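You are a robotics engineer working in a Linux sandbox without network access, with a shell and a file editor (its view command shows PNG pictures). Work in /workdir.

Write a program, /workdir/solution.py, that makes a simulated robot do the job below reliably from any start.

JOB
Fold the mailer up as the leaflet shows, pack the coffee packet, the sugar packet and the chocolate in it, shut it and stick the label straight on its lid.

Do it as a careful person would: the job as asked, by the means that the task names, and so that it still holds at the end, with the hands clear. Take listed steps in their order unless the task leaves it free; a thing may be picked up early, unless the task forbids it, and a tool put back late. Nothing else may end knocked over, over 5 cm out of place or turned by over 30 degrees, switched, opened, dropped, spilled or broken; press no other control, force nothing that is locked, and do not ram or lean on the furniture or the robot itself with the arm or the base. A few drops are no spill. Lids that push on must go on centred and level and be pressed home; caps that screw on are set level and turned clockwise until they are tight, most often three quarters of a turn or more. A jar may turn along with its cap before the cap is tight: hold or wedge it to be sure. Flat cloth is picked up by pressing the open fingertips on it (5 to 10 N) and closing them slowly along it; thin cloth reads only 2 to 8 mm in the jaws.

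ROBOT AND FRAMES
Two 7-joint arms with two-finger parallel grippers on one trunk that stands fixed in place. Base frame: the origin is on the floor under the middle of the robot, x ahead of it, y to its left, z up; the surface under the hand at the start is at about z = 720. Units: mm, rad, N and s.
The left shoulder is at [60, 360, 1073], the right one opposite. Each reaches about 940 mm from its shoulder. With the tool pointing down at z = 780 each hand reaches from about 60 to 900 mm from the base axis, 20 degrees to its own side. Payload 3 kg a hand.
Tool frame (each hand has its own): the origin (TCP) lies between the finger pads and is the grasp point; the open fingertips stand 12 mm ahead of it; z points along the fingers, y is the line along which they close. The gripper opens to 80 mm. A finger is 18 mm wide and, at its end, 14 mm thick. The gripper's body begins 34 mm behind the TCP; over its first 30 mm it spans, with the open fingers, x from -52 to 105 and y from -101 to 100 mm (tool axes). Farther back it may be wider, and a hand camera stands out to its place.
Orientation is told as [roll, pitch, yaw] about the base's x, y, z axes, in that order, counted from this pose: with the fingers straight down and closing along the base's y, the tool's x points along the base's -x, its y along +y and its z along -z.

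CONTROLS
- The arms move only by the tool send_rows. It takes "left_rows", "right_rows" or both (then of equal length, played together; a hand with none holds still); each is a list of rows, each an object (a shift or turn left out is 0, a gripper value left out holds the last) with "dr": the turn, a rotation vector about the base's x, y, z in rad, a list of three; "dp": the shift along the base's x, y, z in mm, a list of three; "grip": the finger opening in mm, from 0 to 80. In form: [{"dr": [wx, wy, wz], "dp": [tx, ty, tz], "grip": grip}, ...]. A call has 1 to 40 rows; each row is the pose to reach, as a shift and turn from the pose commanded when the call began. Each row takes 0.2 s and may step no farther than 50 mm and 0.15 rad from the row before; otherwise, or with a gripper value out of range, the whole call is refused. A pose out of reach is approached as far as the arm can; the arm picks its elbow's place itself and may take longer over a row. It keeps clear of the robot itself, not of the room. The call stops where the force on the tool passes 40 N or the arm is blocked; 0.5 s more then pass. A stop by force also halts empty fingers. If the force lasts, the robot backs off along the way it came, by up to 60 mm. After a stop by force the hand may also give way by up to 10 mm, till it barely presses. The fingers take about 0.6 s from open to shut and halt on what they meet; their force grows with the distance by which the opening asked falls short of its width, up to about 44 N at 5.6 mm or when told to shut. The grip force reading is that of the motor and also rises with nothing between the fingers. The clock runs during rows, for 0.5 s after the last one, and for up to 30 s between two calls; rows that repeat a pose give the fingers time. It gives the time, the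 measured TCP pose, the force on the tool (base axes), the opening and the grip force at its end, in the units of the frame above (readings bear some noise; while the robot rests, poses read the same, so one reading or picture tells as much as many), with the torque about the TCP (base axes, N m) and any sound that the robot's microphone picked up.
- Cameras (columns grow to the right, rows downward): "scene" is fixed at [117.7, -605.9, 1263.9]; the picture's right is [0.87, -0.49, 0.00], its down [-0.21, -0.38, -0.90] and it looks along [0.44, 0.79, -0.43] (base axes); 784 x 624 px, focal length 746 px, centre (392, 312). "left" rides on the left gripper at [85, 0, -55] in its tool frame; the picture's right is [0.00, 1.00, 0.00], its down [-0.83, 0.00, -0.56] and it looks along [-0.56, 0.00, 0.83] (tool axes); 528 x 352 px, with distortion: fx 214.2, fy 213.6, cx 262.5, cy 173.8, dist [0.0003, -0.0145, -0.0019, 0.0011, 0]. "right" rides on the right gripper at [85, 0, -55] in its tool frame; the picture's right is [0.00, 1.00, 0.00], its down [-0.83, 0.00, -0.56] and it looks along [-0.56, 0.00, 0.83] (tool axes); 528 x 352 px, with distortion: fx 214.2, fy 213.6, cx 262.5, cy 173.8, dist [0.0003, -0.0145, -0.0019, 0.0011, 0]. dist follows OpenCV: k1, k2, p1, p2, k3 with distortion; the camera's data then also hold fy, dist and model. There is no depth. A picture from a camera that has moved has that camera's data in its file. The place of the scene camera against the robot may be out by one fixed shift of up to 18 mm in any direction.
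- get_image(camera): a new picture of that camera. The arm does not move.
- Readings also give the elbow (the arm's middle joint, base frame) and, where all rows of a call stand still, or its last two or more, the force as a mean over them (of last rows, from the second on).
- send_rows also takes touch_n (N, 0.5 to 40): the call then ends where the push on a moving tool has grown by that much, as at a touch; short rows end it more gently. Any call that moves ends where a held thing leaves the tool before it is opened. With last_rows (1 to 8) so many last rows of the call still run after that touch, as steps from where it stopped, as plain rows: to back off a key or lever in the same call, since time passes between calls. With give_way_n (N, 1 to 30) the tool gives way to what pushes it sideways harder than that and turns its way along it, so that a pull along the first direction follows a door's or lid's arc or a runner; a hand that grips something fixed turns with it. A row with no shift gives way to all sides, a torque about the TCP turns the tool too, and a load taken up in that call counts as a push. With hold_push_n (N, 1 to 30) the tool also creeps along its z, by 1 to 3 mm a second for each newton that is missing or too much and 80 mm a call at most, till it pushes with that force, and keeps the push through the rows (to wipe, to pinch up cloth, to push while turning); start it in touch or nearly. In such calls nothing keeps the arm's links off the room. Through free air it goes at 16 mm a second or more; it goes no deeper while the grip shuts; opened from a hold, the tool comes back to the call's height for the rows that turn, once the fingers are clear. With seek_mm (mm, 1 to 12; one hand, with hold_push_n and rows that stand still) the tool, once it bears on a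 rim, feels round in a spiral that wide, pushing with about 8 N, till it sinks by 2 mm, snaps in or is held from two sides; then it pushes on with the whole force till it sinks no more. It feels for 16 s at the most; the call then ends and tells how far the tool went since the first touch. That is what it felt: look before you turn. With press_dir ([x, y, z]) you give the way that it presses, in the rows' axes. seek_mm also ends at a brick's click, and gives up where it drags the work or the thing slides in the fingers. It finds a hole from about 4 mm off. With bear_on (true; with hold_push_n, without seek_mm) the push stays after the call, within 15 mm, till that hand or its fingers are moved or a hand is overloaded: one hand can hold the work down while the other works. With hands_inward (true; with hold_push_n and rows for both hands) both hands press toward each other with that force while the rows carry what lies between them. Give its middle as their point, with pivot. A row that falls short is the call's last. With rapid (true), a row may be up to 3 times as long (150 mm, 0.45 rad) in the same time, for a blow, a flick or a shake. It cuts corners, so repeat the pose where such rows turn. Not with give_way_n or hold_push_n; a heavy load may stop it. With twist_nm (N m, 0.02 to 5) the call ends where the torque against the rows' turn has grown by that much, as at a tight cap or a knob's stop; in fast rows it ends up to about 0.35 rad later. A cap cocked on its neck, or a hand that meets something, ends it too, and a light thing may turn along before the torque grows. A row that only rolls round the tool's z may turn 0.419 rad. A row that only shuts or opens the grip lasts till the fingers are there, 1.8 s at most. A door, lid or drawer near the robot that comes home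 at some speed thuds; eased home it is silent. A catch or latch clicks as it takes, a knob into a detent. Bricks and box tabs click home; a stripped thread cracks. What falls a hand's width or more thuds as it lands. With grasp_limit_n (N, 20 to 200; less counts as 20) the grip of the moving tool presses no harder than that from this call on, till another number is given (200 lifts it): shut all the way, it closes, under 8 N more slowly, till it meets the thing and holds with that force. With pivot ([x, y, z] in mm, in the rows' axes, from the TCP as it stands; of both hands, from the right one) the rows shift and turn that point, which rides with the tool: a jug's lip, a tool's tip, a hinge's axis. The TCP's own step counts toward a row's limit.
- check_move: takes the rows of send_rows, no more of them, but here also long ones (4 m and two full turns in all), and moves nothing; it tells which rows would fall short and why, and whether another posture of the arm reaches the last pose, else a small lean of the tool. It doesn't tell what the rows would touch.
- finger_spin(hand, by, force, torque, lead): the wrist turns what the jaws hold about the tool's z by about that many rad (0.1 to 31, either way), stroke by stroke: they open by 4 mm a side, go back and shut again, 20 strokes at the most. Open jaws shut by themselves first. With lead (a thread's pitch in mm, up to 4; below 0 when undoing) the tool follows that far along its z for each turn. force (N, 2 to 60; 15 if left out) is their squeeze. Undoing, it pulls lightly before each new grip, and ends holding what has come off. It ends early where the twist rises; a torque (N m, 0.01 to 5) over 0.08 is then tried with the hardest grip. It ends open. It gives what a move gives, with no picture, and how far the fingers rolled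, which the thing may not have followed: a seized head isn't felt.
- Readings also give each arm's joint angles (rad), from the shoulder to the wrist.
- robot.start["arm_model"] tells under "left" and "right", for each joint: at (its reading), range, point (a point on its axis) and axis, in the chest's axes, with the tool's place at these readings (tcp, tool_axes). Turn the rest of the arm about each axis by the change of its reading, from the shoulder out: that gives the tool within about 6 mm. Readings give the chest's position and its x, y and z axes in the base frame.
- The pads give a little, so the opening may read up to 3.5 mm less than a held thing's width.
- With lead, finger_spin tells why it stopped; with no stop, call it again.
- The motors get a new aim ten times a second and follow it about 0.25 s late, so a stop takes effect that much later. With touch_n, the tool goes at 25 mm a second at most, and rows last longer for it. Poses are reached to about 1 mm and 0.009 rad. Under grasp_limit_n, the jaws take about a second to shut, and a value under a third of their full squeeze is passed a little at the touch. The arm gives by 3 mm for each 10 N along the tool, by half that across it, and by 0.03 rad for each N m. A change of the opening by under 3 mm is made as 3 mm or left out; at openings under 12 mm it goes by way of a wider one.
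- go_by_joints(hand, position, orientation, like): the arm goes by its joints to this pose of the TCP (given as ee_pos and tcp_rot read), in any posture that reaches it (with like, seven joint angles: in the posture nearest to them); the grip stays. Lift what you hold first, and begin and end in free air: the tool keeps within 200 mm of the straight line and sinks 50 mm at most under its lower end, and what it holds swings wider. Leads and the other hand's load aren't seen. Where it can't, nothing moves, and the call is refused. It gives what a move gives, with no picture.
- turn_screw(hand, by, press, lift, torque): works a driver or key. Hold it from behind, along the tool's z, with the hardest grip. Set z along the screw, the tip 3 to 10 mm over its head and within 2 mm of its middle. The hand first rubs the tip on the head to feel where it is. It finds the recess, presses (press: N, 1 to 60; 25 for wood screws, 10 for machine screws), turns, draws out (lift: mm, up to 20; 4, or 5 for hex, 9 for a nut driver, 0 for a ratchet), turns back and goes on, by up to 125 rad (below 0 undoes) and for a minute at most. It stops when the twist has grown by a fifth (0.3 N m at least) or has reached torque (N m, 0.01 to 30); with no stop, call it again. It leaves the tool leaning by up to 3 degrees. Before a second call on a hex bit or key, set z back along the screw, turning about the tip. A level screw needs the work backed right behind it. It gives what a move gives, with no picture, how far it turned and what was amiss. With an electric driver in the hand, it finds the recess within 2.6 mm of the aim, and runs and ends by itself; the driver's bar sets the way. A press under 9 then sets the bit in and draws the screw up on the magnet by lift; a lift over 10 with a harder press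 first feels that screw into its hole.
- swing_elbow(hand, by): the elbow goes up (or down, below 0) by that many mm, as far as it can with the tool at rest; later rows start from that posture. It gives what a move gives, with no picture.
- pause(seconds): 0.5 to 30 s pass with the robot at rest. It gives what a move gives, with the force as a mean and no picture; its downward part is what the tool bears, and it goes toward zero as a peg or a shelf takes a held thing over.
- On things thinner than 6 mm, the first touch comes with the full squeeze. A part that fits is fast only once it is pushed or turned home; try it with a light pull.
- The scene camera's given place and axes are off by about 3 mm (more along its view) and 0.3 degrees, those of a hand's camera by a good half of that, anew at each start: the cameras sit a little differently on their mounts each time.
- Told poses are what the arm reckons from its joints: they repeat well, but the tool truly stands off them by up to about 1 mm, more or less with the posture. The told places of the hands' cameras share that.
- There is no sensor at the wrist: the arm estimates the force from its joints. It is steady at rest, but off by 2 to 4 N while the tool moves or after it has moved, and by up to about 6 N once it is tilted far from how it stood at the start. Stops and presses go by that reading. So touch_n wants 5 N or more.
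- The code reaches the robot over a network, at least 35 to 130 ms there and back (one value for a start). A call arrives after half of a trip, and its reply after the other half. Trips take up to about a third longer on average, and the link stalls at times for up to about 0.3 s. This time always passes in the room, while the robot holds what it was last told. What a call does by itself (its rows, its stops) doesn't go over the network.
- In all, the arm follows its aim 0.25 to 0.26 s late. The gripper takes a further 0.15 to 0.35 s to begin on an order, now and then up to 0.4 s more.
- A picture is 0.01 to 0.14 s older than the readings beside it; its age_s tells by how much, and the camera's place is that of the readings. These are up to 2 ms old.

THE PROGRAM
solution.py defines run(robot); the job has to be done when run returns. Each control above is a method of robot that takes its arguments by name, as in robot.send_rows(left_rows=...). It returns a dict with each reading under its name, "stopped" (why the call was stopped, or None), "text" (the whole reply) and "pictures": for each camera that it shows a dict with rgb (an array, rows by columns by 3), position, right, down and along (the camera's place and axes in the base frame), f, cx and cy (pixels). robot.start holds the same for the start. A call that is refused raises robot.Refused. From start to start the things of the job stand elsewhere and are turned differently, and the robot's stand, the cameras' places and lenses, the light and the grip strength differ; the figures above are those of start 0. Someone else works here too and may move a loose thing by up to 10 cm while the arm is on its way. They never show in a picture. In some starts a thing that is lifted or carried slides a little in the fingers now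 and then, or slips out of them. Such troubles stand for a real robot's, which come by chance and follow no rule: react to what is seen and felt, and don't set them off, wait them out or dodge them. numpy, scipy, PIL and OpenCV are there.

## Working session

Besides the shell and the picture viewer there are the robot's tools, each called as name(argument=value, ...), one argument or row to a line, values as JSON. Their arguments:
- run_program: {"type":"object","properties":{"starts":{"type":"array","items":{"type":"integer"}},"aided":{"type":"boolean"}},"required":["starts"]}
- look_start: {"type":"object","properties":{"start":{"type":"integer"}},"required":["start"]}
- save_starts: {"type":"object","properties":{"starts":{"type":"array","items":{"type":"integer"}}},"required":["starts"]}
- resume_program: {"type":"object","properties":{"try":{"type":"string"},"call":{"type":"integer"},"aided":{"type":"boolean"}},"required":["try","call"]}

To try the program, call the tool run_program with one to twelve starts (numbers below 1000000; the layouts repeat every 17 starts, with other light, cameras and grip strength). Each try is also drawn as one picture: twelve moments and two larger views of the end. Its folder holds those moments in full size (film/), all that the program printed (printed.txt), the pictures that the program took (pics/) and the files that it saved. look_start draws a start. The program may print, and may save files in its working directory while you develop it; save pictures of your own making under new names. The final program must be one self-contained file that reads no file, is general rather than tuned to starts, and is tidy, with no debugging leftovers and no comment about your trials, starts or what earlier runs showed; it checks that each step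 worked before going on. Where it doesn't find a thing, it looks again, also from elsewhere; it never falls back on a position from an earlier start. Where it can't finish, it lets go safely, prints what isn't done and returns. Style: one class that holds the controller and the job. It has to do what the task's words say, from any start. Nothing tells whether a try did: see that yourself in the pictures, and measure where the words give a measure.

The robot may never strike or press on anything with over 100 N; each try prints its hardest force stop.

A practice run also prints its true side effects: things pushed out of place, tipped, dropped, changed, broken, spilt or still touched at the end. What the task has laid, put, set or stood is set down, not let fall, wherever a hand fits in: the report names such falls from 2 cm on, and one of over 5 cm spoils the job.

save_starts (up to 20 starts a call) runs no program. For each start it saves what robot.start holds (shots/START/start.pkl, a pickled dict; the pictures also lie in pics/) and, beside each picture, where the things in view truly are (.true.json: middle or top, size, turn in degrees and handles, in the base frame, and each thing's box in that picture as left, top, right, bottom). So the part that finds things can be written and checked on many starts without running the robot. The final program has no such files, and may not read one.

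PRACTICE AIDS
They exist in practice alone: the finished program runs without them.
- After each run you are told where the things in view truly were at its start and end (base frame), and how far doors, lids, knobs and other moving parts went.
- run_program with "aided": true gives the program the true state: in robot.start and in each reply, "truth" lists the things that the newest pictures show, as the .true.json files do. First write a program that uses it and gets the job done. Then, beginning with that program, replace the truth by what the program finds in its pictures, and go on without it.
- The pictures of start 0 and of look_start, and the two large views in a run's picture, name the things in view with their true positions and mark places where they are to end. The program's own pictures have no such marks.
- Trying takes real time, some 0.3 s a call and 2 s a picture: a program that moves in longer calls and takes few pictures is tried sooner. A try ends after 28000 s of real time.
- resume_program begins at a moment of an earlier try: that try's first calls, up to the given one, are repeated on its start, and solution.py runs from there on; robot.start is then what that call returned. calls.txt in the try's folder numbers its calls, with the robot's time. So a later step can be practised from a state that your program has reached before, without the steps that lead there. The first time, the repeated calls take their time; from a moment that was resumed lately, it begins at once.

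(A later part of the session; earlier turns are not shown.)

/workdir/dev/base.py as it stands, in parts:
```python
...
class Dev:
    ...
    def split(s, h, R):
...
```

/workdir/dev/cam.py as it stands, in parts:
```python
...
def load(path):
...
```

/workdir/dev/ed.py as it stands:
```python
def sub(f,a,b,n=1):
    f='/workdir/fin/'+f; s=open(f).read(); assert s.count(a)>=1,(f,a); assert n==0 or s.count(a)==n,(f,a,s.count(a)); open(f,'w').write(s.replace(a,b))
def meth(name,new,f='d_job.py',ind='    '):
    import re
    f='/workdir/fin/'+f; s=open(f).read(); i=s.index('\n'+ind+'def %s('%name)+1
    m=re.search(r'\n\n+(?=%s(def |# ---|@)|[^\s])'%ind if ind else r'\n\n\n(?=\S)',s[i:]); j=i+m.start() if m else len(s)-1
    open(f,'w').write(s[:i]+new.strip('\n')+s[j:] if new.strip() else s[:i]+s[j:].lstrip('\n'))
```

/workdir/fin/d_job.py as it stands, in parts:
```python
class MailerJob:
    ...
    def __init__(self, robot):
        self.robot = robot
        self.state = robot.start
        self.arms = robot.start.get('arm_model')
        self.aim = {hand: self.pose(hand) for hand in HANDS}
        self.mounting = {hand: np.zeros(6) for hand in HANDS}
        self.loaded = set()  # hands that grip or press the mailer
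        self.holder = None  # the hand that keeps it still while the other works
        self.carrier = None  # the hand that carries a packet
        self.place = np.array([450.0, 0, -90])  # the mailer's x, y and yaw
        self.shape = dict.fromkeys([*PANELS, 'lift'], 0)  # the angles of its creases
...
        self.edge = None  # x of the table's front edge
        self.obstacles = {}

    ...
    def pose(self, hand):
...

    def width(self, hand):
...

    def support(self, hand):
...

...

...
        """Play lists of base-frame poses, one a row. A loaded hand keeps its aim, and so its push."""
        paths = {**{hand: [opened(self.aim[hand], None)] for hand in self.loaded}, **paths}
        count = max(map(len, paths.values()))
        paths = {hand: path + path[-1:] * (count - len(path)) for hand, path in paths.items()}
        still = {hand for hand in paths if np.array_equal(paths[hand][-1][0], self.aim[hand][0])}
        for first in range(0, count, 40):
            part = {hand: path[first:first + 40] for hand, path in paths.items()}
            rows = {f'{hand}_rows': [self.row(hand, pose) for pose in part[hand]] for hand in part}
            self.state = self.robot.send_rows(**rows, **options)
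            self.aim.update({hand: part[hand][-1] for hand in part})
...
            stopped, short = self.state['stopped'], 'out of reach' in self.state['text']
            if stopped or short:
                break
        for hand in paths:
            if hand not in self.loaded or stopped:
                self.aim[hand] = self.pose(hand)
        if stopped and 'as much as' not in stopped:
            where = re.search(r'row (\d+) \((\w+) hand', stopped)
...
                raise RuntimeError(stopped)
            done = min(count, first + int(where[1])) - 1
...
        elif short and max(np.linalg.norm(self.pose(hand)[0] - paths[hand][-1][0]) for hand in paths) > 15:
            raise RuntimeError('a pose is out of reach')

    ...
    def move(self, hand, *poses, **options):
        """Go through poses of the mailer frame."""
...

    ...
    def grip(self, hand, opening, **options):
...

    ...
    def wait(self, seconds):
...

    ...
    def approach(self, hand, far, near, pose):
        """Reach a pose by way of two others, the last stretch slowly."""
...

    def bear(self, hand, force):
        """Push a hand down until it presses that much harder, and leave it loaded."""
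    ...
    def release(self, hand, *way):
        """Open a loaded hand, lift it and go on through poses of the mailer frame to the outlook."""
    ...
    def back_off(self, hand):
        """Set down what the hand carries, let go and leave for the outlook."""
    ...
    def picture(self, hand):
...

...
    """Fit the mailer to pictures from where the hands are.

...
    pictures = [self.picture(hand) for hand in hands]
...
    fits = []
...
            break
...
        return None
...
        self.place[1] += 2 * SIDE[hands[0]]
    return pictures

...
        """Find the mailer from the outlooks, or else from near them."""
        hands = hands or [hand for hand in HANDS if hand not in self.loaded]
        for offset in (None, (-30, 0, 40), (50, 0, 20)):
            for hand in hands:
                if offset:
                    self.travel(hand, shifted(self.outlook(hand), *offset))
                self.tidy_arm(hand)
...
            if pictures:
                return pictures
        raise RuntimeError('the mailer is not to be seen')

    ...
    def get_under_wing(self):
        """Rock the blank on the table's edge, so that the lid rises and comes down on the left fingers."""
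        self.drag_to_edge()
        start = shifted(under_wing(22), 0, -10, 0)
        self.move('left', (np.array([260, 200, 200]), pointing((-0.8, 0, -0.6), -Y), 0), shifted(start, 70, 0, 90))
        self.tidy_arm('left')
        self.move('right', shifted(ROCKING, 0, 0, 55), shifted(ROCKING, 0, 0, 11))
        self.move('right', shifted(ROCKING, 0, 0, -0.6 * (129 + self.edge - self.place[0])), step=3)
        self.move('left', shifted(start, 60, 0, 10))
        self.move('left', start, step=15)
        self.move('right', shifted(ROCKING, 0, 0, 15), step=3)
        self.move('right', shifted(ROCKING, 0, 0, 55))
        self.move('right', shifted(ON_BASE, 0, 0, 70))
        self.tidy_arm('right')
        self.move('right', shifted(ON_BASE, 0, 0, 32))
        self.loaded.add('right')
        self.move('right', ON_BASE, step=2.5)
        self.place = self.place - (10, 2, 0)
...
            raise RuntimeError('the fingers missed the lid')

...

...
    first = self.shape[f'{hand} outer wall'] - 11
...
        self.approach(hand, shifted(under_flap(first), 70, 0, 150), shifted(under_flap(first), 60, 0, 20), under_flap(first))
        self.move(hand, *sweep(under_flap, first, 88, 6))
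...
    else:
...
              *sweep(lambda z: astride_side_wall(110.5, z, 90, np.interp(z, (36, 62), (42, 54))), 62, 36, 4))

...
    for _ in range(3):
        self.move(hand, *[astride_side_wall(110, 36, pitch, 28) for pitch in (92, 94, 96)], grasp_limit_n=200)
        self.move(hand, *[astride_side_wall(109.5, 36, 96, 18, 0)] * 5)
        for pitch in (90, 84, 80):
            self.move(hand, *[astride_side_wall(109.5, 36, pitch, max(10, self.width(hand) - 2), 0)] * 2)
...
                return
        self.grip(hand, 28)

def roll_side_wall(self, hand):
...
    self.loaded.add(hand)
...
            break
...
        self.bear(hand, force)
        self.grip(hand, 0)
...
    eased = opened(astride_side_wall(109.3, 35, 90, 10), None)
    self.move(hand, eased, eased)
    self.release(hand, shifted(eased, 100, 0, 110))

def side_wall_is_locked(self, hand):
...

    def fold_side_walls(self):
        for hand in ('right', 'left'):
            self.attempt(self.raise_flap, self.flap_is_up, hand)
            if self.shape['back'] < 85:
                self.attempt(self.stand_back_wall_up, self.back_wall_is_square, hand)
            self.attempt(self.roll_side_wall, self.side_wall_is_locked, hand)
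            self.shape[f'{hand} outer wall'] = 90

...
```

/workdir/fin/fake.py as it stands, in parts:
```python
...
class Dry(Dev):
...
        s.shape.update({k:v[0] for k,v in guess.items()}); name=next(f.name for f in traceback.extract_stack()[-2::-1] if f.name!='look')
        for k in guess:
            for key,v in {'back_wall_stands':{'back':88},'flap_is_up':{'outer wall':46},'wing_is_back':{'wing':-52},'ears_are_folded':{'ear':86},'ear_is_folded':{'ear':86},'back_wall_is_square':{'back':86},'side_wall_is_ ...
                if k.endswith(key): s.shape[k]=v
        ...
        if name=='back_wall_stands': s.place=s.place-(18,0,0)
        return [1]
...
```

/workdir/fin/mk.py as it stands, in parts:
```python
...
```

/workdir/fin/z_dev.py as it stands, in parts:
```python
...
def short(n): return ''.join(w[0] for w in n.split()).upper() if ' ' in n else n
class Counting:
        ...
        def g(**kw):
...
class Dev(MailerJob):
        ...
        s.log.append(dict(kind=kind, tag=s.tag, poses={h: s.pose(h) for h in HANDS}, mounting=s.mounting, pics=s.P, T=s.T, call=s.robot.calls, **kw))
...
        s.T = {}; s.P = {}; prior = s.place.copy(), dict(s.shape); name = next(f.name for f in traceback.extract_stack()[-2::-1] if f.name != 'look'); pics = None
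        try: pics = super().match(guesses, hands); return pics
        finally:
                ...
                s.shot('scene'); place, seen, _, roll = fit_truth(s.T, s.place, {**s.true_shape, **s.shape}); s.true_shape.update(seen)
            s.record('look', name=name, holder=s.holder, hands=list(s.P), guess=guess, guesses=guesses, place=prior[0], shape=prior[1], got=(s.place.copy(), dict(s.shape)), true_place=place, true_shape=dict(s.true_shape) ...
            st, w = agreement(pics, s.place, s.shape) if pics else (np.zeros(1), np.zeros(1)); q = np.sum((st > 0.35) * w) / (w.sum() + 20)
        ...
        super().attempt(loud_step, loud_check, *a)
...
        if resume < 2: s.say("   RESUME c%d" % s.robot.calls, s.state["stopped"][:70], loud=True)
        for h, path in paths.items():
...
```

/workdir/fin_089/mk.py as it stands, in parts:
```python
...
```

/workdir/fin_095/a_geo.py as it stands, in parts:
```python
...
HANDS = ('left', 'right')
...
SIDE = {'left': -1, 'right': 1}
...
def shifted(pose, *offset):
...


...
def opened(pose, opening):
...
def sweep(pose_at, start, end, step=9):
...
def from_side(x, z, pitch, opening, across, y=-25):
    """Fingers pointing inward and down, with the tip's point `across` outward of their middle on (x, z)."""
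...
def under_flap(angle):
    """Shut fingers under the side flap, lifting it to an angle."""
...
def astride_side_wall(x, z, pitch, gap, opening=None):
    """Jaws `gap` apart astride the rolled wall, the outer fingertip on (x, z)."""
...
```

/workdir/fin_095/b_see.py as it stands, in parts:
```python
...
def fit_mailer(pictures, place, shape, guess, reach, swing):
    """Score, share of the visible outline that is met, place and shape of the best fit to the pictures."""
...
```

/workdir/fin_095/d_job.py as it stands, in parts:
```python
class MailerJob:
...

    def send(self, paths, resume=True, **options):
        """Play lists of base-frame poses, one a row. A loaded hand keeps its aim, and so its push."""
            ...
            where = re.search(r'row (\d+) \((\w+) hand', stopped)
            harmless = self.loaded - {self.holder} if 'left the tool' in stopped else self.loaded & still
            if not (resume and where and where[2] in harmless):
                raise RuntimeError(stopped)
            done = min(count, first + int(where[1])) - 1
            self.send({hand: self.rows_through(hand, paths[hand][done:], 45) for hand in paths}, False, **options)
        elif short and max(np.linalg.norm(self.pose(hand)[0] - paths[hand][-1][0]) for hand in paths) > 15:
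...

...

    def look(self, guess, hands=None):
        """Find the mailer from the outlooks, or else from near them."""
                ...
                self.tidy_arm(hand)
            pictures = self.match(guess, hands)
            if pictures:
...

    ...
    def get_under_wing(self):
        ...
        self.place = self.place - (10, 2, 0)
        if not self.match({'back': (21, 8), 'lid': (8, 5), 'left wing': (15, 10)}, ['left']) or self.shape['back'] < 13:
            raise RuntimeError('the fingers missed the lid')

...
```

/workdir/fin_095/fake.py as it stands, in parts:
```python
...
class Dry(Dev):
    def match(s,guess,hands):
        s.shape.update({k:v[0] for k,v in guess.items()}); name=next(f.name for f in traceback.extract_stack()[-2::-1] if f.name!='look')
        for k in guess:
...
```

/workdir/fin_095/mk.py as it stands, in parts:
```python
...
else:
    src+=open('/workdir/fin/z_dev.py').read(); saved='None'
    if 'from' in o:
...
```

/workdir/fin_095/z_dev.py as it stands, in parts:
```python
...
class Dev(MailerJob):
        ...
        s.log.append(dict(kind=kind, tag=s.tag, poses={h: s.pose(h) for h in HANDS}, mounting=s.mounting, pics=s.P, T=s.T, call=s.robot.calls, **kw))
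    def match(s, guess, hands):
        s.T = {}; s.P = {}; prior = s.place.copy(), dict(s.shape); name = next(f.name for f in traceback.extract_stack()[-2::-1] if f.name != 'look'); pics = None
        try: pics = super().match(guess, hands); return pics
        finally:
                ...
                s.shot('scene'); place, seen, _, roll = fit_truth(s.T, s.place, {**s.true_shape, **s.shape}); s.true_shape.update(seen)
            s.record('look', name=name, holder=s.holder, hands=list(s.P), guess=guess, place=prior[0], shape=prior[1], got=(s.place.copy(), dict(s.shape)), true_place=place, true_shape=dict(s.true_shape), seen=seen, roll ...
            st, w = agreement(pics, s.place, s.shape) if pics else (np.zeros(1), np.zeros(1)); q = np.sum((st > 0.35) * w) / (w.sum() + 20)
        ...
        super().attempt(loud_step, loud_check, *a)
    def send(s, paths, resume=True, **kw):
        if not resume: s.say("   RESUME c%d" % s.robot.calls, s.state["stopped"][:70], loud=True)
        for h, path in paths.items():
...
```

```bash
cd /workdir; cp -r fin fin_095; cd fin; cat ../dev/ed.py; PYTHONPATH=/workdir/dev python - <<'E'
from ed import *
meth('roll_side_wall','''def straddle_side_wall(self, hand):
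    """Roll the flap over the ears and come down astride it."""
    first = self.shape[f'{hand} outer wall'] - 11
    if self.shape[f'{hand} inner wall'] < 14:
        self.approach(hand, shifted(under_flap(first), 70, 0, 150), shifted(under_flap(first), 60, 0, 20), under_flap(first))
        self.move(hand, *sweep(under_flap, first, 88, 6))
        way = [from_side(118, 115, 50, 0, 0), *sweep(over_side_wall, 0, 60, 5)]
    else:
        start = astride_side_wall(180, 46, 50, 80)
        self.approach(hand, shifted(start, 60, 0, 160), shifted(start, 60, 0, 50), start)
        way = sweep(lambda x: astride_side_wall(x, np.interp(x, (110, 135), (62, 46)), 50, 80), 180, 112, 5)
    self.move(hand, *way, *sweep(lambda pitch: astride_side_wall(110.5, 62, pitch, 54), 52, 90, 5.5),
              *sweep(lambda z: astride_side_wall(110.5, z, 90, np.interp(z, (36, 62), (42, 54))), 62, 36, 4))

def pinch_side_wall(self, hand):
    """Shut the jaws on the rolled wall, rocking them where its tabs catch on the base."""
    for _ in range(3):
        self.move(hand, *[astride_side_wall(110, 36, pitch, 28) for pitch in (92, 94, 96)], grasp_limit_n=200)
        self.move(hand, *[astride_side_wall(109.5, 36, 96, 18, 0)] * 5)
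        for pitch in (90, 84, 80):
            self.move(hand, *[astride_side_wall(109.5, 36, pitch, max(10, self.width(hand) - 2), 0)] * 2)
            if self.width(hand) < 11:
                return
        self.grip(hand, 28)

def roll_side_wall(self, hand):
    """Roll the flap over, pinch it flat and press its top with the palm until its tabs click."""
    self.straddle_side_wall(hand)
    self.loaded.add(hand)
    clicks = self.clicks
    self.pinch_side_wall(hand)
    for force in (14, 20, 26):
        if self.clicks > clicks:
            break
        self.move(hand, *[astride_side_wall(110.5, 36, 90, 13)] * 5)
        self.move(hand, astride_side_wall(110.5, 32, 90, 13), step=2)
        self.bear(hand, force)
        self.grip(hand, 0)
        self.wait(1)
    eased = opened(astride_side_wall(109.3, 35, 90, 10), None)
    self.move(hand, eased, eased)
    self.release(hand, shifted(eased, 100, 0, 110))
''')
meth('side_wall_is_locked','''def side_wall_is_locked(self, hand):
    names = [f'{hand} {part}' for part in ('outer wall', 'wall top', 'inner wall', 'back ear', 'front ear')]
    locked = dict(zip(names, ((90, 4), (75, 4), (105, 4), (90, 2), (90, 2))))
    sprung = dict(zip(names, ((48, 14), (40, 14), (40, 44), (82, 8), (86, 4))))
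    self.look(*[{'back': (86, 8), 'lid': (0, 6), **guess} for guess in (locked, sprung)])
    return self.shape[names[0]] > 80
''')
sub('d_job.py',"        self.edge = None  # x","        self.clicks = 0  # how many have been heard\n        self.edge = None  # x")
sub('d_job.py',"def send(self, paths, resume=True, **options):","def send(self, paths, resumes=2, **options):")
sub('d_job.py',"            self.aim.update({hand: part[hand][-1] for hand in part})\n","            self.aim.update({hand: part[hand][-1] for hand in part})\n            self.clicks += self.state['text'].count('click')\n")
sub('d_job.py',"harmless = self.loaded - {self.holder} if","harmless = set(HANDS) - {self.holder, self.carrier} if")
sub('d_job.py',"if not (resume and where","if not (resumes and where")
sub('d_job.py',"for hand in paths}, False, **options)","for hand in paths}, resumes - 1, **options)")
meth('match','''def match(self, guesses, hands):
    """Fit the mailer to pictures from where the hands are.

    A guess gives (expected angle, spread) for creases that may have moved; the best one wins."""
    pictures = [self.picture(hand) for hand in hands]
    ranges = [(10, 2)] if self.holder else [(35, 6)] if self.loaded else [(35, 6), (150, 44)]
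    fits = []
    for limits in ranges:
        fits += [fit_mailer(pictures, self.place, self.shape, guess, *limits) for guess in guesses]
        _, share, place, shape = max(fits, key=lambda fit: fit[0])
        if share > 0.7:
            break
    if share < 0.45:
        return None
    self.place, self.shape = place, shape
    if len(hands) == 1 and shape['front'] > 45:  # from one side, a standing box looks a little too near
        self.place[1] += 2 * SIDE[hands[0]]
    return pictures
''')
sub('d_job.py',"def look(self, guess, hands=None):","def look(self, *guesses, hands=None):")
sub('d_job.py',"self.match(guess, hands)","self.match(guesses, hands)")
sub('d_job.py',"self.match({'back': (21, 8), 'lid': (8, 5), 'left wing': (15, 10)}, ['left'])","self.match([{'back': (21, 8), 'lid': (8, 5), 'left wing': (15, 10)}], ['left'])")
import re
s=open('d_job.py').read()
s=re.sub(r"(self\.look\(.*), (\['(left|right)'\])\)",r"\1, hands=\2)",s); open('d_job.py','w').write(s)
sub('z_dev.py',"def match(s, guess, hands):","def match(s, guesses, hands):\n        guess = {k: v for g in guesses for k, v in g.items()}")
sub('z_dev.py',"super().match(guess, hands)","super().match(guesses, hands)")
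sub('z_dev.py',"guess=guess, place","guess=guess, guesses=guesses, place")
sub('z_dev.py',"def send(s, paths, resume=True, **kw):\n        if not resume:","def send(s, paths, resume=2, **kw):\n        if resume < 2:")
sub('fake.py',"def match(s,guess,hands):\n","def match(s,guesses,hands):\n        guess=guesses[0]\n")
sub('fake.py',"resume=True","resume=2")
E
grep -n "hands=\[" d_job.py; python - <<'E'
import pickle
L=pickle.load(open('/workdir/runs/095_start3/log.pkl','rb'))
print([e['text'] for e in L if e['kind']=='move' and 'click' in e['text']][0][-400:])
E
cat > /workdir/dev/x2.py <<'E'
def exp(self):
    N=('back','right outer wall','right wall top','right inner wall'); hand='right'
    self.place=np.array(PLACE); self.aim={h:self.pose(h) for h in HANDS}; self.aim['left']=opened(shifted(self.aim['left'],0,0,-4),0)
    self.loaded={'left'}; self.holder='left'
    def see(t,c=('scene','left')):
        self.see(t,*N,cams=c); print('      w %.1f z %.1f clicks %d'%(self.width(hand),self.pose(hand)[0][2]-720,self.clicks))
    for name in ('bear','grip','wait','pinch_side_wall','straddle_side_wall'):
        def f(*a,name=name,g=getattr(self,name),**k): g(*a,**k); see(name)
        setattr(self,name,f)
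    if RETRY: print(self.side_wall_is_locked(hand))
    else: self.straddle_side_wall=lambda h:None
    self.roll_side_wall(hand); print(self.side_wall_is_locked(hand))
Dev.steps=lambda s:[('x',lambda:None)]*4+[('x',lambda:exp(s))]
PLACE=[431.9,134.14,-93.92]; RETRY=0
E
./mk.py from=95s0:4 x=/workdir/dev/x2.py
```

```text
def sub(f,a,b,n=1):
    f='/workdir/fin/'+f; s=open(f).read(); assert s.count(a)>=1,(f,a); assert n==0 or s.count(a)==n,(f,a,s.count(a)); open(f,'w').write(s.replace(a,b))
def meth(name,new,f='d_job.py',ind='    '):
    import re
    f='/workdir/fin/'+f; s=open(f).read(); i=s.index('\n'+ind+'def %s('%name)+1
    m=re.search(r'\n\n+(?=%s(def |# ---|@)|[^\s])'%ind if ind else r'\n\n\n(?=\S)',s[i:]); j=i+m.start() if m else len(s)-1
    open(f,'w').write(s[:i]+new.strip('\n')+s[j:] if new.strip() else s[:i]+s[j:].lstrip('\n'))
434:        self.look({'back': (40, 40), 'lid': (3, 8), 'left wing': (8, 12)}, hands=['right'])
450:        self.look(bent, hands=['right'])
461:        self.look(bent, hands=['right'])
652:        self.look(self.near(6, 'back', 'lid'), hands=['right'])
696:        self.look({'tuck': (45, 55), 'back': (90, 4), 'lid': (0, 12)}, hands=['left'])
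751:        self.look({}, hands=['left'])
t angles: [2.728, -1.052, -2.058, 2.178, -1.347, 0.908, 1.529]
right_elbow: [358.0, -411.0, 1195.9]
left joints allow a turn about the tool's z of: [3.491, -2.618]
right joints allow a turn about the tool's z of: [0.524, -5.061]
chest position: [-0.5, -0.3, 1073.2]
chest axes: [[1.0, 0.0, 0.0006], [0.0, 1.0, 0.0002], [-0.0006, -0.0002, 1.0]]
heard: click, click
stops so far: 1, the hardest at 40 N
resume 095_start0 call 254
```

resume_program(
  try="095_start0",
  call=289,
  aided=true,
)

```text
start 0: the program crashed; ended at 614 s after 0 calls; force stops 0; side effects: parcel front is still touched; parcel right side is still touched; parcel right inner is still touched; picture: runs/097_start0/film.png
truly, at the start (base frame, mm): mailer middle [459.0, 109.0, 721.0], turned -54.0 degrees; coffee packet middle [476.0, 484.0, 738.0], turned -85.0 degrees; mailer inside top [462.0, 111.0, 723.0], turned -54.0 degrees; sugar packet middle [564.0, 487.0, 737.0], turned -90.0 degrees; chocolate middle [652.0, 490.0, 736.0], turned -86.0 degrees; label middle [600.0, -202.0, 795.0], turned -71.0 degrees; mailer front wall middle [373.0, 48.0, 721.0], turned to 0.0 degrees (shut 90.0, open 0.0); mailer left back ear middle [464.0, 281.0, 721.0], turned to 0.0 degrees (shut 90.0, open 0.0); mailer left lid wing middle [557.0, 333.0, 721.0], turned to 0.0 degrees (shut 90.0, open 0.0); mailer right front ear middle [454.0, -62.0, 721.0], turned to -0.0 degrees (shut 90.0, open 0.0); order board middle [571.0, 487.0, 735.0], turned -88.0 degrees; mailer left inner wall middle [328.0, 291.0, 721.0], turned to 0.0 degrees (shut 90.0, open 0.0); mailer right outer wall middle [543.0, -9.0, 721.0], turned to 0.0 degrees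 (shut 90.0, open 0.0); mailer left wall top middle [351.0, 259.0, 721.0], turned to 0.0 degrees (shut 90.0, open 0.0); mailer left outer wall middle [374.0, 227.0, 721.0], turned to 0.0 degrees (shut 90.0, open 0.0); mailer left front ear middle [294.0, 159.0, 721.0], turned to -0.0 degrees (shut 90.0, open 0.0)
truly, at the end (base frame, mm): mailer middle [431.0, 134.0, 721.0], turned -94.0 degrees; label middle [600.0, -202.0, 795.0], turned -71.0 degrees; mailer right front ear middle [386.0, 32.0, 757.0], turned to 90.0 degrees (shut 90.0, open 0.0); mailer right inner wall middle [425.0, 54.0, 768.0], turned to 76.5 degrees (shut 90.0, open 0.0); mailer right outer wall middle [423.0, 26.0, 758.0], turned to 90.3 degrees (shut 90.0, open 0.0); mailer right wall top middle [424.0, 30.0, 796.0], turned to 66.1 degrees (shut 90.0, open 0.0); mailer left front ear middle [401.0, 243.0, 757.0], turned to 86.6 degrees (shut 90.0, open 0.0); mailer right back ear middle [466.0, 28.0, 761.0], turned to 92.8 degrees (shut 90.0, open 0.0); mailer front wall middle [362.0, 139.0, 758.0], turned to 89.8 degrees (shut 90.0, open 0.0); mailer left outer wall middle [442.0, 279.0, 722.0], turned to 0.4 degrees (shut 90.0, open 0.0); mailer left back ear middle [482.0, 238.0, 761.0], turned to 85.6 degrees (shut 90.0, open 0.0); mailer back wall middle [505.0, 129.0, 758.0], turned to 82.1 degrees (shut 90.0, open 0.0); mailer right lid wing middle [531.0, 12.0, 859.0], turned to -51.5 degrees (shut 90.0, open 0.0); mailer lid middle [518.0, 128.0, 861.0], turned to 1.0 degrees (shut 90.0, open 0.0); mailer left inner wall middle [447.0, 358.0, 722.0], turned to -0.0 degrees (shut 90.0, open 0.0); mailer tuck flap middle [530.0, 127.0, 960.0], turned to -0.1 degrees (shut 90.0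, open 0.0)
truly, parts that move: mailer front wall turns from 90 (shut) to 0 (open) degrees: 0 at the start, 0 to 89.8 on the way, 89.8 at the end; mailer left back ear turns from 90 (shut) to 0 (open) degrees: 0 at the start, 0 to 85.6 on the way, 85.6 at the end; mailer left lid wing turns from 90 (shut) to 0 (open) degrees: 0 at the start, 0 to 0 on the way, 0 at the end; mailer right front ear turns from 90 (shut) to 0 (open) degrees: -0 at the start, -0 to 90 on the way, 90 at the end; mailer left inner wall turns from 90 (shut) to 0 (open) degrees: 0 at the start, 0 to 0 on the way, -0 at the end; mailer right outer wall turns from 90 (shut) to 0 (open) degrees: 0 at the start, 0 to 90.3 on the way, 90.3 at the end; mailer left wall top turns from 90 (shut) to 0 (open) degrees: 0 at the start, 0 to 0.1 on the way, 0.1 at the end; mailer left outer wall turns from 90 (shut) to 0 (open) degrees: 0 at the start, 0 to 0.4 on the way, 0.4 at the end
~~~~~~~~~~~~~~~~~~~~~~~~~~~~~~~~~~~~~~~~~~~~~~~~~~~~~~~~~~~~~~~~~~~~~~~~~~~~~~~~~~~~~~~~~~~~~~~~~~~~~~~~~~~~~~~~~~~~~~~~~~~~~~~~~~~~~~~~~~~~~~~~~~~~~~~~~~~~~~~~~~~~~~~~~~~~~~~~~~~~~~~~~~~~~~~~~~~~~~~~~~~~~~~~~~~~~~~~~~~~~~~~~~~~~~~~~~~~~~~~~~~~~~~~~~~~~~~~~~~~~~~~~~~~~~~~~~~~~~~~~~~~~~~~~~~~~~~~~~~~~~~~~~~~~~~~~~~~~~~~~~~~~~~~~~~~~~~~~~~~~~~~~~~~~~~~~~~~~~~~~~~~~~~~~~~~~~~~~~~~~~~~~~~~~~~~~~~~~~~~~~~~~~~~~~~~~~~~~~~~~~~~~~~~~~~~~~~~~~~~~~~~~~~~~~~~~~~~~~~~~~~~~~~~~~~~~~~~~~~~~~~~~~~~~~~~~~~~~~~~~~~~~~~~~~~~~~~~~~~~~~~~~~~~~~~~~~~~~~~~~~~~~~~~~~~~~~~~~~~~~~~~~~~~~~~~~~~~~~~~~~~~~~~~~~~~~~~~~~~~~~~~~~~~~~~~~~~~~~~~~~~~~~~~~~~~~~~~~~~~~~~~~~~~~~~~~~~~~~~~~~~~~~~~~~~~~~~~~~~~~~~~~~~~~~~~~~~~~~~~~~~~~~~~~~~~~~~~~~~~~~~~~~~~~~~~~~~~~~~~~~~~~~~~~~~~~~~~~~~~~~~~~~~~~~~~~~~~~~~~~~~~~~~~~~~~~~~~~~~~~~~~~~~~~~~~~~~~~~~~~~~~~~~~~~~~~~~~~~~~~~~~~~~~~~~~~~~~~~~~~~~~~~~~~~~~~~~~~~~~~~~~~~~~~~~~~~~~~~~~~~~~~~~~~~~~~~~~~~~~~~~~~~~~~~~~~~~~~~~~~~~~~~~~~~~~~~~~~~~~~~~~~~~~~~~~~~~~~~~~~~~~~~~~~~~~~~~~~~~~~~~~~~~~~~~~~~~~~~~~~~~~~~~~~~~~~~~~~~~~~~~~~~~~~~~~~~~~~~~~~~~~~~~~~~~~~~~~~~~~~~~~~~~~~~~~~~~~~~~~~~~~~~~~~~~~~~~~~~~~~~~~~~~~~~~~~~~~~~~~~~~~~~~~~~~~~~~~~~~~~~~~~~~~~~~~~~~~~~~~~~~~~~~~~~~~~~~~~~~~~~~~~~~~~~~~~~~~~~~~~~~~~~~~~~~~~~~~~~~~~~~~~~~~~~~~~~~~~~~~~~~~~~~~~~~~~~~~~~~~~~~~~~~~~~~~~~~~~~~~~~~~~~~~~~~~~~~~~~~~~~~~~~~~~~~~~~~~~~~~~~~~~~~~~~~~~~~~~~~~~~~~~~~~~~~~~~~~~~~~~~~~~~~~~~~~~~~~~~~~~~~~~~~~~~~~~~~~~~~~~~~~~~~~~~~~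~~~~~~~~~~~~~~~~~~~~~~~~~~~~~~~~~~~~~~~~~~~~~~~~~~~~~~~~~~~~~~~~~~~~~~~~~~~~~~~~~~~~~~~~~~~~~~~~~~~~~~~~~~~~~~~~~~~~~~~~~~~~~~~~~~~~~~~~~~~~~~~~~~~~~~~~~~~~~~~~~~~~~~~~~~~~~~~~~~~~~~~~~~~~~~~~~~~~~~~~~~~~~~~~~~~~~~~~~~~~~~~~~~~~~~~~~~~~~~~~~~~~~~~~~~~~~~~~~~~~~~~~~~~~~~~~~~~~~~~~~~~~~~~~~~~~~~~~~~~~~~~~~~~~~~~~~~~~~~~~~~~~~~~~~~~~~~~~~~~~~~~~~~~~~~~~~~~~~~~~~~~~~~~~~~~~~~~~~~~~~~~~~~~~~~~~~~~~~~~~~~~~~~~~~~~~~~~~~~~~~~~~~~~~~~~~~~~~~~~~~~~~~~~~~~~~~~~~~~~~~~~~~~~~~~~~~~~~~~~~~~~~~~~~~~~~~~~~~~^^^^
  File "solution.py", line 1631, in go
    s.tag = k; s.say('#%d c%d' % (k, s.robot.calls)); method(*a)
                                                      ~~~~~~^^^^
  File "solution.py", line 1651, in <lambda>
    Dev.steps=lambda s:[('x',lambda:None)]*4+[('x',lambda:exp(s))]
                                                          ~~~^^^
  File "solution.py", line 1646, in exp
    def f(*a,name=name,g=getattr(self,name),**k): g(*a,**k); see(name)
                         ~~~~~~~^^^^^^^^^^^
AttributeError: 'Dev' object has no attribute 'pinch_side_wall'
```

```bash
cd /workdir; python - <<'E'
import re,textwrap
s=open('/workdir/fin/d_job.py').read()
# indent the module-level defs that were meant as methods
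lines=s.split('\n'); out=[]; mode=False
for l in lines:
    if l.startswith('def '): mode=True
    elif mode and (l.startswith('    def ') or l.startswith('    # ---')): mode=False
    out.append('    '+l if mode and l else l)
open('/workdir/fin/d_job.py','w').write('\n'.join(out))
e=open('/workdir/dev/ed.py').read()
e=e.replace("    import re\n","    import re,textwrap\n    if ind and new.strip() and not new.lstrip('\\n').startswith(ind): new=textwrap.indent(new,ind)\n")
open('/workdir/dev/ed.py','w').write(e)
E
diff fin_095/d_job.py fin/d_job.py | head -220; cd fin; ./mk.py; LAST=5 python fake.py 0 7 2>&1 | tail -8 | cut -c1-250;  ./mk.py from=95s0:4 x=/workdir/dev/x2.py
```

```text
16a17
>         self.clicks = 0  # how many have been heard
42c43
<     def send(self, paths, resume=True, **options):
---
>     def send(self, paths, resumes=2, **options):
52a54
>             self.clicks += self.state['text'].count('click')
61,62c63,64
<             harmless = self.loaded - {self.holder} if 'left the tool' in stopped else self.loaded & still
<             if not (resume and where and where[2] in harmless):
---
>             harmless = set(HANDS) - {self.holder, self.carrier} if 'left the tool' in stopped else self.loaded & still
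>             if not (resumes and where and where[2] in harmless):
65c67
<             self.send({hand: self.rows_through(hand, paths[hand][done:], 45) for hand in paths}, False, **options)
---
>             self.send({hand: self.rows_through(hand, paths[hand][done:], 45) for hand in paths}, resumes - 1, **options)
201,202c203,206
<     def match(self, guess, hands):
<         """Fit the mailer to pictures from where the hands are. `guess` gives (expected angle, spread) for creases that may have moved."""
---
>     def match(self, guesses, hands):
>         """Fit the mailer to pictures from where the hands are.
> 
>         A guess gives (expected angle, spread) for creases that may have moved; the best one wins."""
204,207c208,215
<         fit = fit_mailer(pictures, self.place, self.shape, guess, *((10, 2) if self.holder else (35, 6)))
<         if fit[1] < 0.7 and not self.holder and not self.loaded:
<             fit = max(fit, fit_mailer(pictures, self.place, self.shape, guess, 150, 44), key=lambda fit: fit[0])
<         if fit[1] < 0.45:
---
>         ranges = [(10, 2)] if self.holder else [(35, 6)] if self.loaded else [(35, 6), (150, 44)]
>         fits = []
>         for limits in ranges:
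>             fits += [fit_mailer(pictures, self.place, self.shape, guess, *limits) for guess in guesses]
>             _, share, place, shape = max(fits, key=lambda fit: fit[0])
>             if share > 0.7:
>                 break
>         if share < 0.45:
209,210c217,218
<         self.place, self.shape = fit[2:]
<         if len(hands) == 1 and self.shape['front'] > 45:  # from one side, a standing box looks a little too near
---
>         self.place, self.shape = place, shape
>         if len(hands) == 1 and shape['front'] > 45:  # from one side, a standing box looks a little too near
214c222
<     def look(self, guess, hands=None):
---
>     def look(self, *guesses, hands=None):
222c230
<             pictures = self.match(guess, hands)
---
>             pictures = self.match(guesses, hands)
402c410
<         if not self.match({'back': (21, 8), 'lid': (8, 5), 'left wing': (15, 10)}, ['left']) or self.shape['back'] < 13:
---
>         if not self.match([{'back': (21, 8), 'lid': (8, 5), 'left wing': (15, 10)}], ['left']) or self.shape['back'] < 13:
426c434
<         self.look({'back': (40, 40), 'lid': (3, 8), 'left wing': (8, 12)}, ['right'])
---
>         self.look({'back': (40, 40), 'lid': (3, 8), 'left wing': (8, 12)}, hands=['right'])
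442c450
<         self.look(bent, ['right'])
---
>         self.look(bent, hands=['right'])
453c461
<         self.look(bent, ['right'])
---
>         self.look(bent, hands=['right'])
561,562c569,570
<     def roll_side_wall(self, hand):
<         """Roll the flap over the ears, pinch it flat and press it down until its tabs click."""
---
>     def straddle_side_wall(self, hand):
>         """Roll the flap over the ears and come down astride it."""
564,567c572,580
<         self.approach(hand, shifted(under_flap(first), 70, 0, 150), shifted(under_flap(first), 60, 0, 20), under_flap(first))
<         self.move(hand, *sweep(under_flap, first, 88, 6))
<         self.move(hand, from_side(118, 115, 50, 0, 0), *sweep(over_side_wall, 0, 60, 5),
<                   *sweep(lambda pitch: astride_side_wall(110.5, 62, pitch, 54), 52, 90, 5.5),
---
>         if self.shape[f'{hand} inner wall'] < 14:
>             self.approach(hand, shifted(under_flap(first), 70, 0, 150), shifted(under_flap(first), 60, 0, 20), under_flap(first))
>             self.move(hand, *sweep(under_flap, first, 88, 6))
>             way = [from_side(118, 115, 50, 0, 0), *sweep(over_side_wall, 0, 60, 5)]
>         else:
>             start = astride_side_wall(180, 46, 50, 80)
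>             self.approach(hand, shifted(start, 60, 0, 160), shifted(start, 60, 0, 50), start)
>             way = sweep(lambda x: astride_side_wall(x, np.interp(x, (110, 135), (62, 46)), 50, 80), 180, 112, 5)
>         self.move(hand, *way, *sweep(lambda pitch: astride_side_wall(110.5, 62, pitch, 54), 52, 90, 5.5),
569c582,584
<         self.loaded.add(hand)
---
> 
>     def pinch_side_wall(self, hand):
>         """Shut the jaws on the rolled wall, rocking them where its tabs catch on the base."""
575,578c590,591
<                 if self.width(hand) < 12:
<                     break
<             if self.width(hand) < 12:
<                 break
---
>                 if self.width(hand) < 11:
>                     return
580,582c593,601
<         for z in (36, 33, 30, 28, 26, 24):
<             self.move(hand, *[opened(astride_side_wall(109.3, z, 90, 10), None)] * 2, grasp_limit_n=20)
<             if 'click' in self.state['text'] or self.support(hand) > 27:
---
> 
>     def roll_side_wall(self, hand):
>         """Roll the flap over, pinch it flat and press its top with the palm until its tabs click."""
>         self.straddle_side_wall(hand)
>         self.loaded.add(hand)
>         clicks = self.clicks
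>         self.pinch_side_wall(hand)
>         for force in (14, 20, 26):
>             if self.clicks > clicks:
583a603,607
>             self.move(hand, *[astride_side_wall(110.5, 36, 90, 13)] * 5)
>             self.move(hand, astride_side_wall(110.5, 32, 90, 13), step=2)
>             self.bear(hand, force)
>             self.grip(hand, 0)
>             self.wait(1)
589,591c613,617
<         self.shape.update({f'{hand} wall top': 80, f'{hand} inner wall': 99, f'{hand} back ear': 90, f'{hand} front ear': 90})
<         self.look({'back': (88, 6), 'lid': (0, 6), f'{hand} outer wall': (80, 30)})
<         return self.shape[f'{hand} outer wall'] > 84
---
>         names = [f'{hand} {part}' for part in ('outer wall', 'wall top', 'inner wall', 'back ear', 'front ear')]
>         locked = dict(zip(names, ((90, 4), (75, 4), (105, 4), (90, 2), (90, 2))))
>         sprung = dict(zip(names, ((48, 14), (40, 14), (40, 44), (82, 8), (86, 4))))
>         self.look(*[{'back': (86, 8), 'lid': (0, 6), **guess} for guess in (locked, sprung)])
>         return self.shape[names[0]] > 80
626c652
<         self.look(self.near(6, 'back', 'lid'), ['right'])
---
>         self.look(self.near(6, 'back', 'lid'), hands=['right'])
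670c696
<         self.look({'tuck': (45, 55), 'back': (90, 4), 'lid': (0, 12)}, ['left'])
---
>         self.look({'tuck': (45, 55), 'back': (90, 4), 'lid': (0, 12)}, hands=['left'])
725c751
<         self.look({}, ['left'])
---
>         self.look({}, hands=['left'])
DONE
0 6s 500 327 rock[369, 108, -92] bw[425, 130, -90] r[481, 120, -90]:21 r[481, 120, -90]:21 l[431, 130, -95]:17 l[431, 130, -95]:15 r[471, -10, -90]:23 r[470, 0, -90]:33 
    {}
DONE
7 5s 500 333 rock[418, -53, -90] bw[469, -50, -90] l[469, -30, -90]:22 l[469, -30, -90]:22 r[469, -30, -90]:20 l[469, -30, -90]:22 r[459, -30, -90]:22 r[470, 0, -90]:139 
    {}
resume 095_start0 call 254
```

resume_program(
  try="095_start0",
  call=289,
  aided=true,
)

```text
start 0: the program ran to its end; ended at 654 s after 40 calls; force stops 1, the hardest at 40 N; side effects: parcel front is still touched; picture: runs/098_start0/film.png
truly, at the start (base frame, mm): mailer middle [459.0, 109.0, 721.0], turned -54.0 degrees; coffee packet middle [476.0, 484.0, 738.0], turned -85.0 degrees; mailer inside top [462.0, 111.0, 723.0], turned -54.0 degrees; sugar packet middle [564.0, 487.0, 737.0], turned -90.0 degrees; chocolate middle [652.0, 490.0, 736.0], turned -86.0 degrees; label middle [600.0, -202.0, 795.0], turned -71.0 degrees; mailer front wall middle [373.0, 48.0, 721.0], turned to 0.0 degrees (shut 90.0, open 0.0); mailer left back ear middle [464.0, 281.0, 721.0], turned to 0.0 degrees (shut 90.0, open 0.0); mailer left lid wing middle [557.0, 333.0, 721.0], turned to 0.0 degrees (shut 90.0, open 0.0); mailer right front ear middle [454.0, -62.0, 721.0], turned to -0.0 degrees (shut 90.0, open 0.0); order board middle [571.0, 487.0, 735.0], turned -88.0 degrees; mailer left inner wall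 middle [328.0, 291.0, 721.0], turned to 0.0 degrees (shut 90.0, open 0.0); mailer right outer wall middle [543.0, -9.0, 721.0], turned to 0.0 degrees (shut 90.0, open 0.0); mailer left wall top middle [351.0, 259.0, 721.0], turned to 0.0 degrees (shut 90.0, open 0.0); mailer left outer wall middle [374.0, 227.0, 721.0], turned to 0.0 degrees (shut 90.0, open 0.0); mailer left front ear middle [294.0, 159.0, 721.0], turned to -0.0 degrees (shut 90.0, open 0.0)
truly, at the end (base frame, mm): mailer middle [431.0, 134.0, 722.0], turned -94.0 degrees; coffee packet middle [476.0, 484.0, 738.0], turned -85.0 degrees; mailer inside top [435.0, 134.0, 723.0], turned -94.0 degrees; sugar packet middle [564.0, 487.0, 737.0], turned -90.0 degrees; chocolate middle [652.0, 490.0, 736.0], turned -86.0 degrees; label middle [600.0, -202.0, 795.0], turned -71.0 degrees; mailer left front ear middle [402.0, 243.0, 757.0], turned to 86.5 degrees (shut 90.0, open 0.0); mailer front wall middle [362.0, 139.0, 758.0], turned to 90.1 degrees (shut 90.0, open 0.0); mailer left outer wall middle [442.0, 279.0, 722.0], turned to 0.5 degrees (shut 90.0, open 0.0); mailer left back ear middle [478.0, 238.0, 758.0], turned to 85.5 degrees (shut 90.0, open 0.0); mailer back wall middle [501.0, 129.0, 758.0], turned to 87.8 degrees (shut 90.0, open 0.0); mailer left inner wall middle [448.0, 357.0, 723.0], turned to -0.0 degrees (shut 90.0, open 0.0); mailer lid middle [504.0, 128.0, 862.0], turned to 0.6 degrees (shut 90.0, open 0.0); mailer right inner wall middle [423.0, 33.0, 759.0], turned to 96.3 degrees (shut 90.0, open 0.0); mailer right wall top middle [423.0, 29.0, 795.0], turned to 83.1 degrees (shut 90.0, open 0.0); mailer right outer wall middle [423.0, 26.0, 758.0], turned to 89.7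 degrees (shut 90.0, open 0.0)
truly, parts that move: mailer front wall turns from 90 (shut) to 0 (open) degrees: 0 at the start, 0 to 90.1 on the way, 90.1 at the end; mailer left back ear turns from 90 (shut) to 0 (open) degrees: 0 at the start, 0 to 85.6 on the way, 85.5 at the end; mailer left lid wing turns from 90 (shut) to 0 (open) degrees: 0 at the start, 0 to 0 on the way, 0 at the end; mailer right front ear turns from 90 (shut) to 0 (open) degrees: -0 at the start, -0 to 90 on the way, 89.6 at the end; mailer left inner wall turns from 90 (shut) to 0 (open) degrees: 0 at the start, 0 to 0 on the way, -0 at the end; mailer right outer wall turns from 90 (shut) to 0 (open) degrees: 0 at the start, 0 to 90.3 on the way, 89.7 at the end; mailer left wall top turns from 90 (shut) to 0 (open) degrees: 0 at the start, 0 to 0.1 on the way, 0.1 at the end; mailer left outer wall turns from 90 (shut) to 0 (open) degrees: 0 at the start, 0 to 0.5 on the way, 0.5 at the end
 see pinch_side_wall c259 [431.2 134.7 -94.1] roll0 back=83 ROW=90 RWT=59 RIW=120 [ 2  5 13] [ 0 -1 -1]
      w 8.8 z 46.5 clicks 0
 see bear c265 [431.2 134.7 -94.1] roll0 back=84 ROW=90 RWT=69 RIW=106 [ 2  5 14] [-5 -2 16]
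      w 13.3 z 43.9 clicks 0
 see grip c268 [431.3 134.7 -94.1] roll0 back=84 ROW=90 RWT=76 RIW=104 [ 1  6 12] [-6 -5 17]
      w 9.1 z 43.8 clicks 0
 see wait c271 [431.4 134.7 -94.1] roll0 back=84 ROW=90 RWT=76 RIW=104 [ 1  6 12] [-6 -5 17]
      w 9.1 z 43.8 clicks 0
 see bear c277 [430.9 134.  -94.3] roll-0 back=87 ROW=90 RWT=80 RIW=99 [ 1  4 14] [-4 -4 19]
      w 13.4 z 42.8 clicks 2
   RESUME c278 stopped in row 1 (right hand): the force on the tool passed its limit 
 see grip c281 [431.3 134.6 -94. ] roll0 back=88 ROW=90 RWT=84 RIW=96 [ 0  3 16] [-3 -6 18]
      w 9.3 z 42.4 clicks 2
 see wait c284 [431.3 134.6 -94. ] roll-0 back=88 ROW=90 RWT=84 RIW=96 [ 0  2 17] [-2 -5 16]
      w 9.3 z 42.4 clicks 2
 see grip c288 [430.4 133.8 -94.6] roll0 back=88 ROW=90 RWT=83 RIW=96 [ 0  2 15] [-1 -2 -1]
      w 49.3 z 43.1 clicks 2
True
DONE
```

```bash
cd /workdir/fin; PYTHONPATH=/workdir/dev python - <<'E'
from ed import *
meth('roll_side_wall','''def roll_side_wall(self, hand):
    """Roll the flap over, pinch it flat and press its top with the palm until its tabs click."""
    self.straddle_side_wall(hand)
    self.loaded.add(hand)
    clicks = self.clicks
    self.pinch_side_wall(hand)
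    for force in (15, 21, 27):
        if self.clicks == clicks:
            self.move(hand, *[astride_side_wall(110.5, 36, 90, 13)] * 5, astride_side_wall(110.5, 32, 90, 13), step=2)
            self.bear(hand, force - self.support(hand))
        if self.clicks == clicks:
            self.grip(hand, 0)
    eased = opened(astride_side_wall(109.3, 35, 90, 10), None)
    self.move(hand, eased, eased)
    self.release(hand, shifted(eased, 100, 0, 110))
''')
E
cat > /workdir/dev/x2.py <<'E'
def exp(self):
    N=('back','right outer wall','right wall top','right inner wall','right back ear'); hand='right'
    self.place=np.array(PLACE); self.aim={h:self.pose(h) for h in HANDS}; self.aim['left']=opened(shifted(self.aim['left'],0,0,-4),0)
    self.loaded={'left'}; self.holder='left'
    def see(t,c=('scene','left')):
        self.see(t,*N,cams=c); print('      w %.1f z %.1f clicks %d'%(self.width(hand),self.pose(hand)[0][2]-720,self.clicks))
    for name in ('bear','pinch_side_wall','straddle_side_wall'):
        def f(*a,name=name,g=getattr(self,name),**k): g(*a,**k); see(name)
        setattr(self,name,f)
    def check(): print(self.side_wall_is_locked(hand),{short(k):round(self.shape[k]) for k in N}); see('chk')
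    self.back_off(hand); check()
    self.straddle_side_wall(hand); self.loaded.add(hand); self.pinch_side_wall(hand); self.back_off(hand); check()
    self.roll_side_wall(hand); check()
Dev.steps=lambda s:[('x',lambda:None)]*4+[('x',lambda:exp(s))]
PLACE=[431.9,134.14,-93.92]
E
./mk.py from=95s0:4 x=/workdir/dev/x2.py
```

```text
resume 095_start0 call 254
```

resume_program(
  try="095_start0",
  call=289,
  aided=true,
)

```text
start 0: the program ran to its end; ended at 659 s after 23 calls; force stops 0; side effects: none; picture: runs/099_start0/film.png
truly, at the start (base frame, mm): mailer middle [459.0, 109.0, 721.0], turned -54.0 degrees; coffee packet middle [476.0, 484.0, 738.0], turned -85.0 degrees; mailer inside top [462.0, 111.0, 723.0], turned -54.0 degrees; sugar packet middle [564.0, 487.0, 737.0], turned -90.0 degrees; chocolate middle [652.0, 490.0, 736.0], turned -86.0 degrees; label middle [600.0, -202.0, 795.0], turned -71.0 degrees; mailer front wall middle [373.0, 48.0, 721.0], turned to 0.0 degrees (shut 90.0, open 0.0); mailer left back ear middle [464.0, 281.0, 721.0], turned to 0.0 degrees (shut 90.0, open 0.0); mailer left lid wing middle [557.0, 333.0, 721.0], turned to 0.0 degrees (shut 90.0, open 0.0); mailer right front ear middle [454.0, -62.0, 721.0], turned to -0.0 degrees (shut 90.0, open 0.0); order board middle [571.0, 487.0, 735.0], turned -88.0 degrees; mailer left inner wall middle [328.0, 291.0, 721.0], turned to 0.0 degrees (shut 90.0, open 0.0); mailer right outer wall middle [543.0, -9.0, 721.0], turned to 0.0 degrees (shut 90.0, open 0.0); mailer left wall top middle [351.0, 259.0, 721.0], turned to 0.0 degrees (shut 90.0, open 0.0); mailer left outer wall middle [374.0, 227.0, 721.0], turned to 0.0 degrees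 (shut 90.0, open 0.0); mailer left front ear middle [294.0, 159.0, 721.0], turned to -0.0 degrees (shut 90.0, open 0.0)
truly, at the end (base frame, mm): mailer middle [448.0, 130.0, 721.0], turned -98.0 degrees; coffee packet middle [476.0, 484.0, 738.0], turned -85.0 degrees; mailer inside top [452.0, 129.0, 723.0], turned -98.0 degrees; sugar packet middle [564.0, 487.0, 737.0], turned -90.0 degrees; chocolate middle [652.0, 490.0, 736.0], turned -86.0 degrees; label middle [600.0, -202.0, 795.0], turned -71.0 degrees; mailer right inner wall middle [430.0, -6.0, 815.0], turned to 36.7 degrees (shut 90.0, open 0.0); mailer tuck flap middle [575.0, 113.0, 955.0], turned to -0.1 degrees (shut 90.0, open 0.0); mailer right lid wing middle [557.0, 0.0, 853.0], turned to -51.5 degrees (shut 90.0, open 0.0); mailer right wall top middle [427.0, -24.0, 781.0], turned to 35.4 degrees (shut 90.0, open 0.0); mailer lid middle [551.0, 116.0, 858.0], turned to 0.7 degrees (shut 90.0, open 0.0); mailer right front ear middle [368.0, 31.0, 768.0], turned to 83.8 degrees (shut 90.0, open 0.0); mailer left front ear middle [397.0, 245.0, 769.0], turned to 86.5 degrees (shut 90.0, open 0.0); mailer right back ear middle [481.0, 15.0, 763.0], turned to 82.0 degrees (shut 90.0, open 0.0); mailer right outer wall middle [431.0, -1.0, 750.0], turned to 49.9 degrees (shut 90.0, open 0.0); mailer left back ear middle [510.0, 230.0, 764.0], turned to 85.6 degrees (shut 90.0, open 0.0)
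truly, parts that move: mailer front wall turns from 90 (shut) to 0 (open) degrees: 0 at the start, 0 to 89.9 on the way, 52.3 at the end; mailer left back ear turns from 90 (shut) to 0 (open) degrees: 0 at the start, 0 to 85.6 on the way, 85.6 at the end; mailer left lid wing turns from 90 (shut) to 0 (open) degrees: 0 at the start, 0 to 0 on the way, 0 at the end; mailer right front ear turns from 90 (shut) to 0 (open) degrees: -0 at the start, -0 to 90 on the way, 83.8 at the end; mailer left inner wall turns from 90 (shut) to 0 (open) degrees: 0 at the start, 0 to 0 on the way, -0 at the end; mailer right outer wall turns from 90 (shut) to 0 (open) degrees: 0 at the start, 0 to 90.3 on the way, 49.9 at the end; mailer left wall top turns from 90 (shut) to 0 (open) degrees: 0 at the start, 0 to 0.1 on the way, 0.1 at the end; mailer left outer wall turns from 90 (shut) to 0 (open) degrees: 0 at the start, 0 to 0.4 on the way, 0 at the end
 side_wall_is_l c261 [431 135 -94] e[-0.1  0.7  0.3] q0.68 ROW=51 RWT=15(36) RIW=60(37)
False {'back': 83, 'ROW': 51, 'RWT': 15, 'RIW': 60, 'RBE': 82}
 see chk c263 [430.6 133.8 -94.5] roll-0 back=82 ROW=50 RWT=36 RIW=37 [ 1  2 11] [ 1 -3  0]
      w 79.8 z 289.8 clicks 0
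   SHORT right  row 18 (row 18: joint 1, 6 at its end (1 is at the shoulder); short by 5.0 mm and 0.105 rad) straddle_side_wall:1257
FAIL #4 a pose is out of reach [('<lambda>', 1650), ('exp', 1648), ('f', 1644), ('straddle_side_wall', 1257)]
   SHORT right  row 1 (row 1: joint 5, 6 at its end (1 is at the shoulder); short by 7.0 mm and 0.14 rad) back_off:857
The right hand could not get clear: a pose is out of reach.
```

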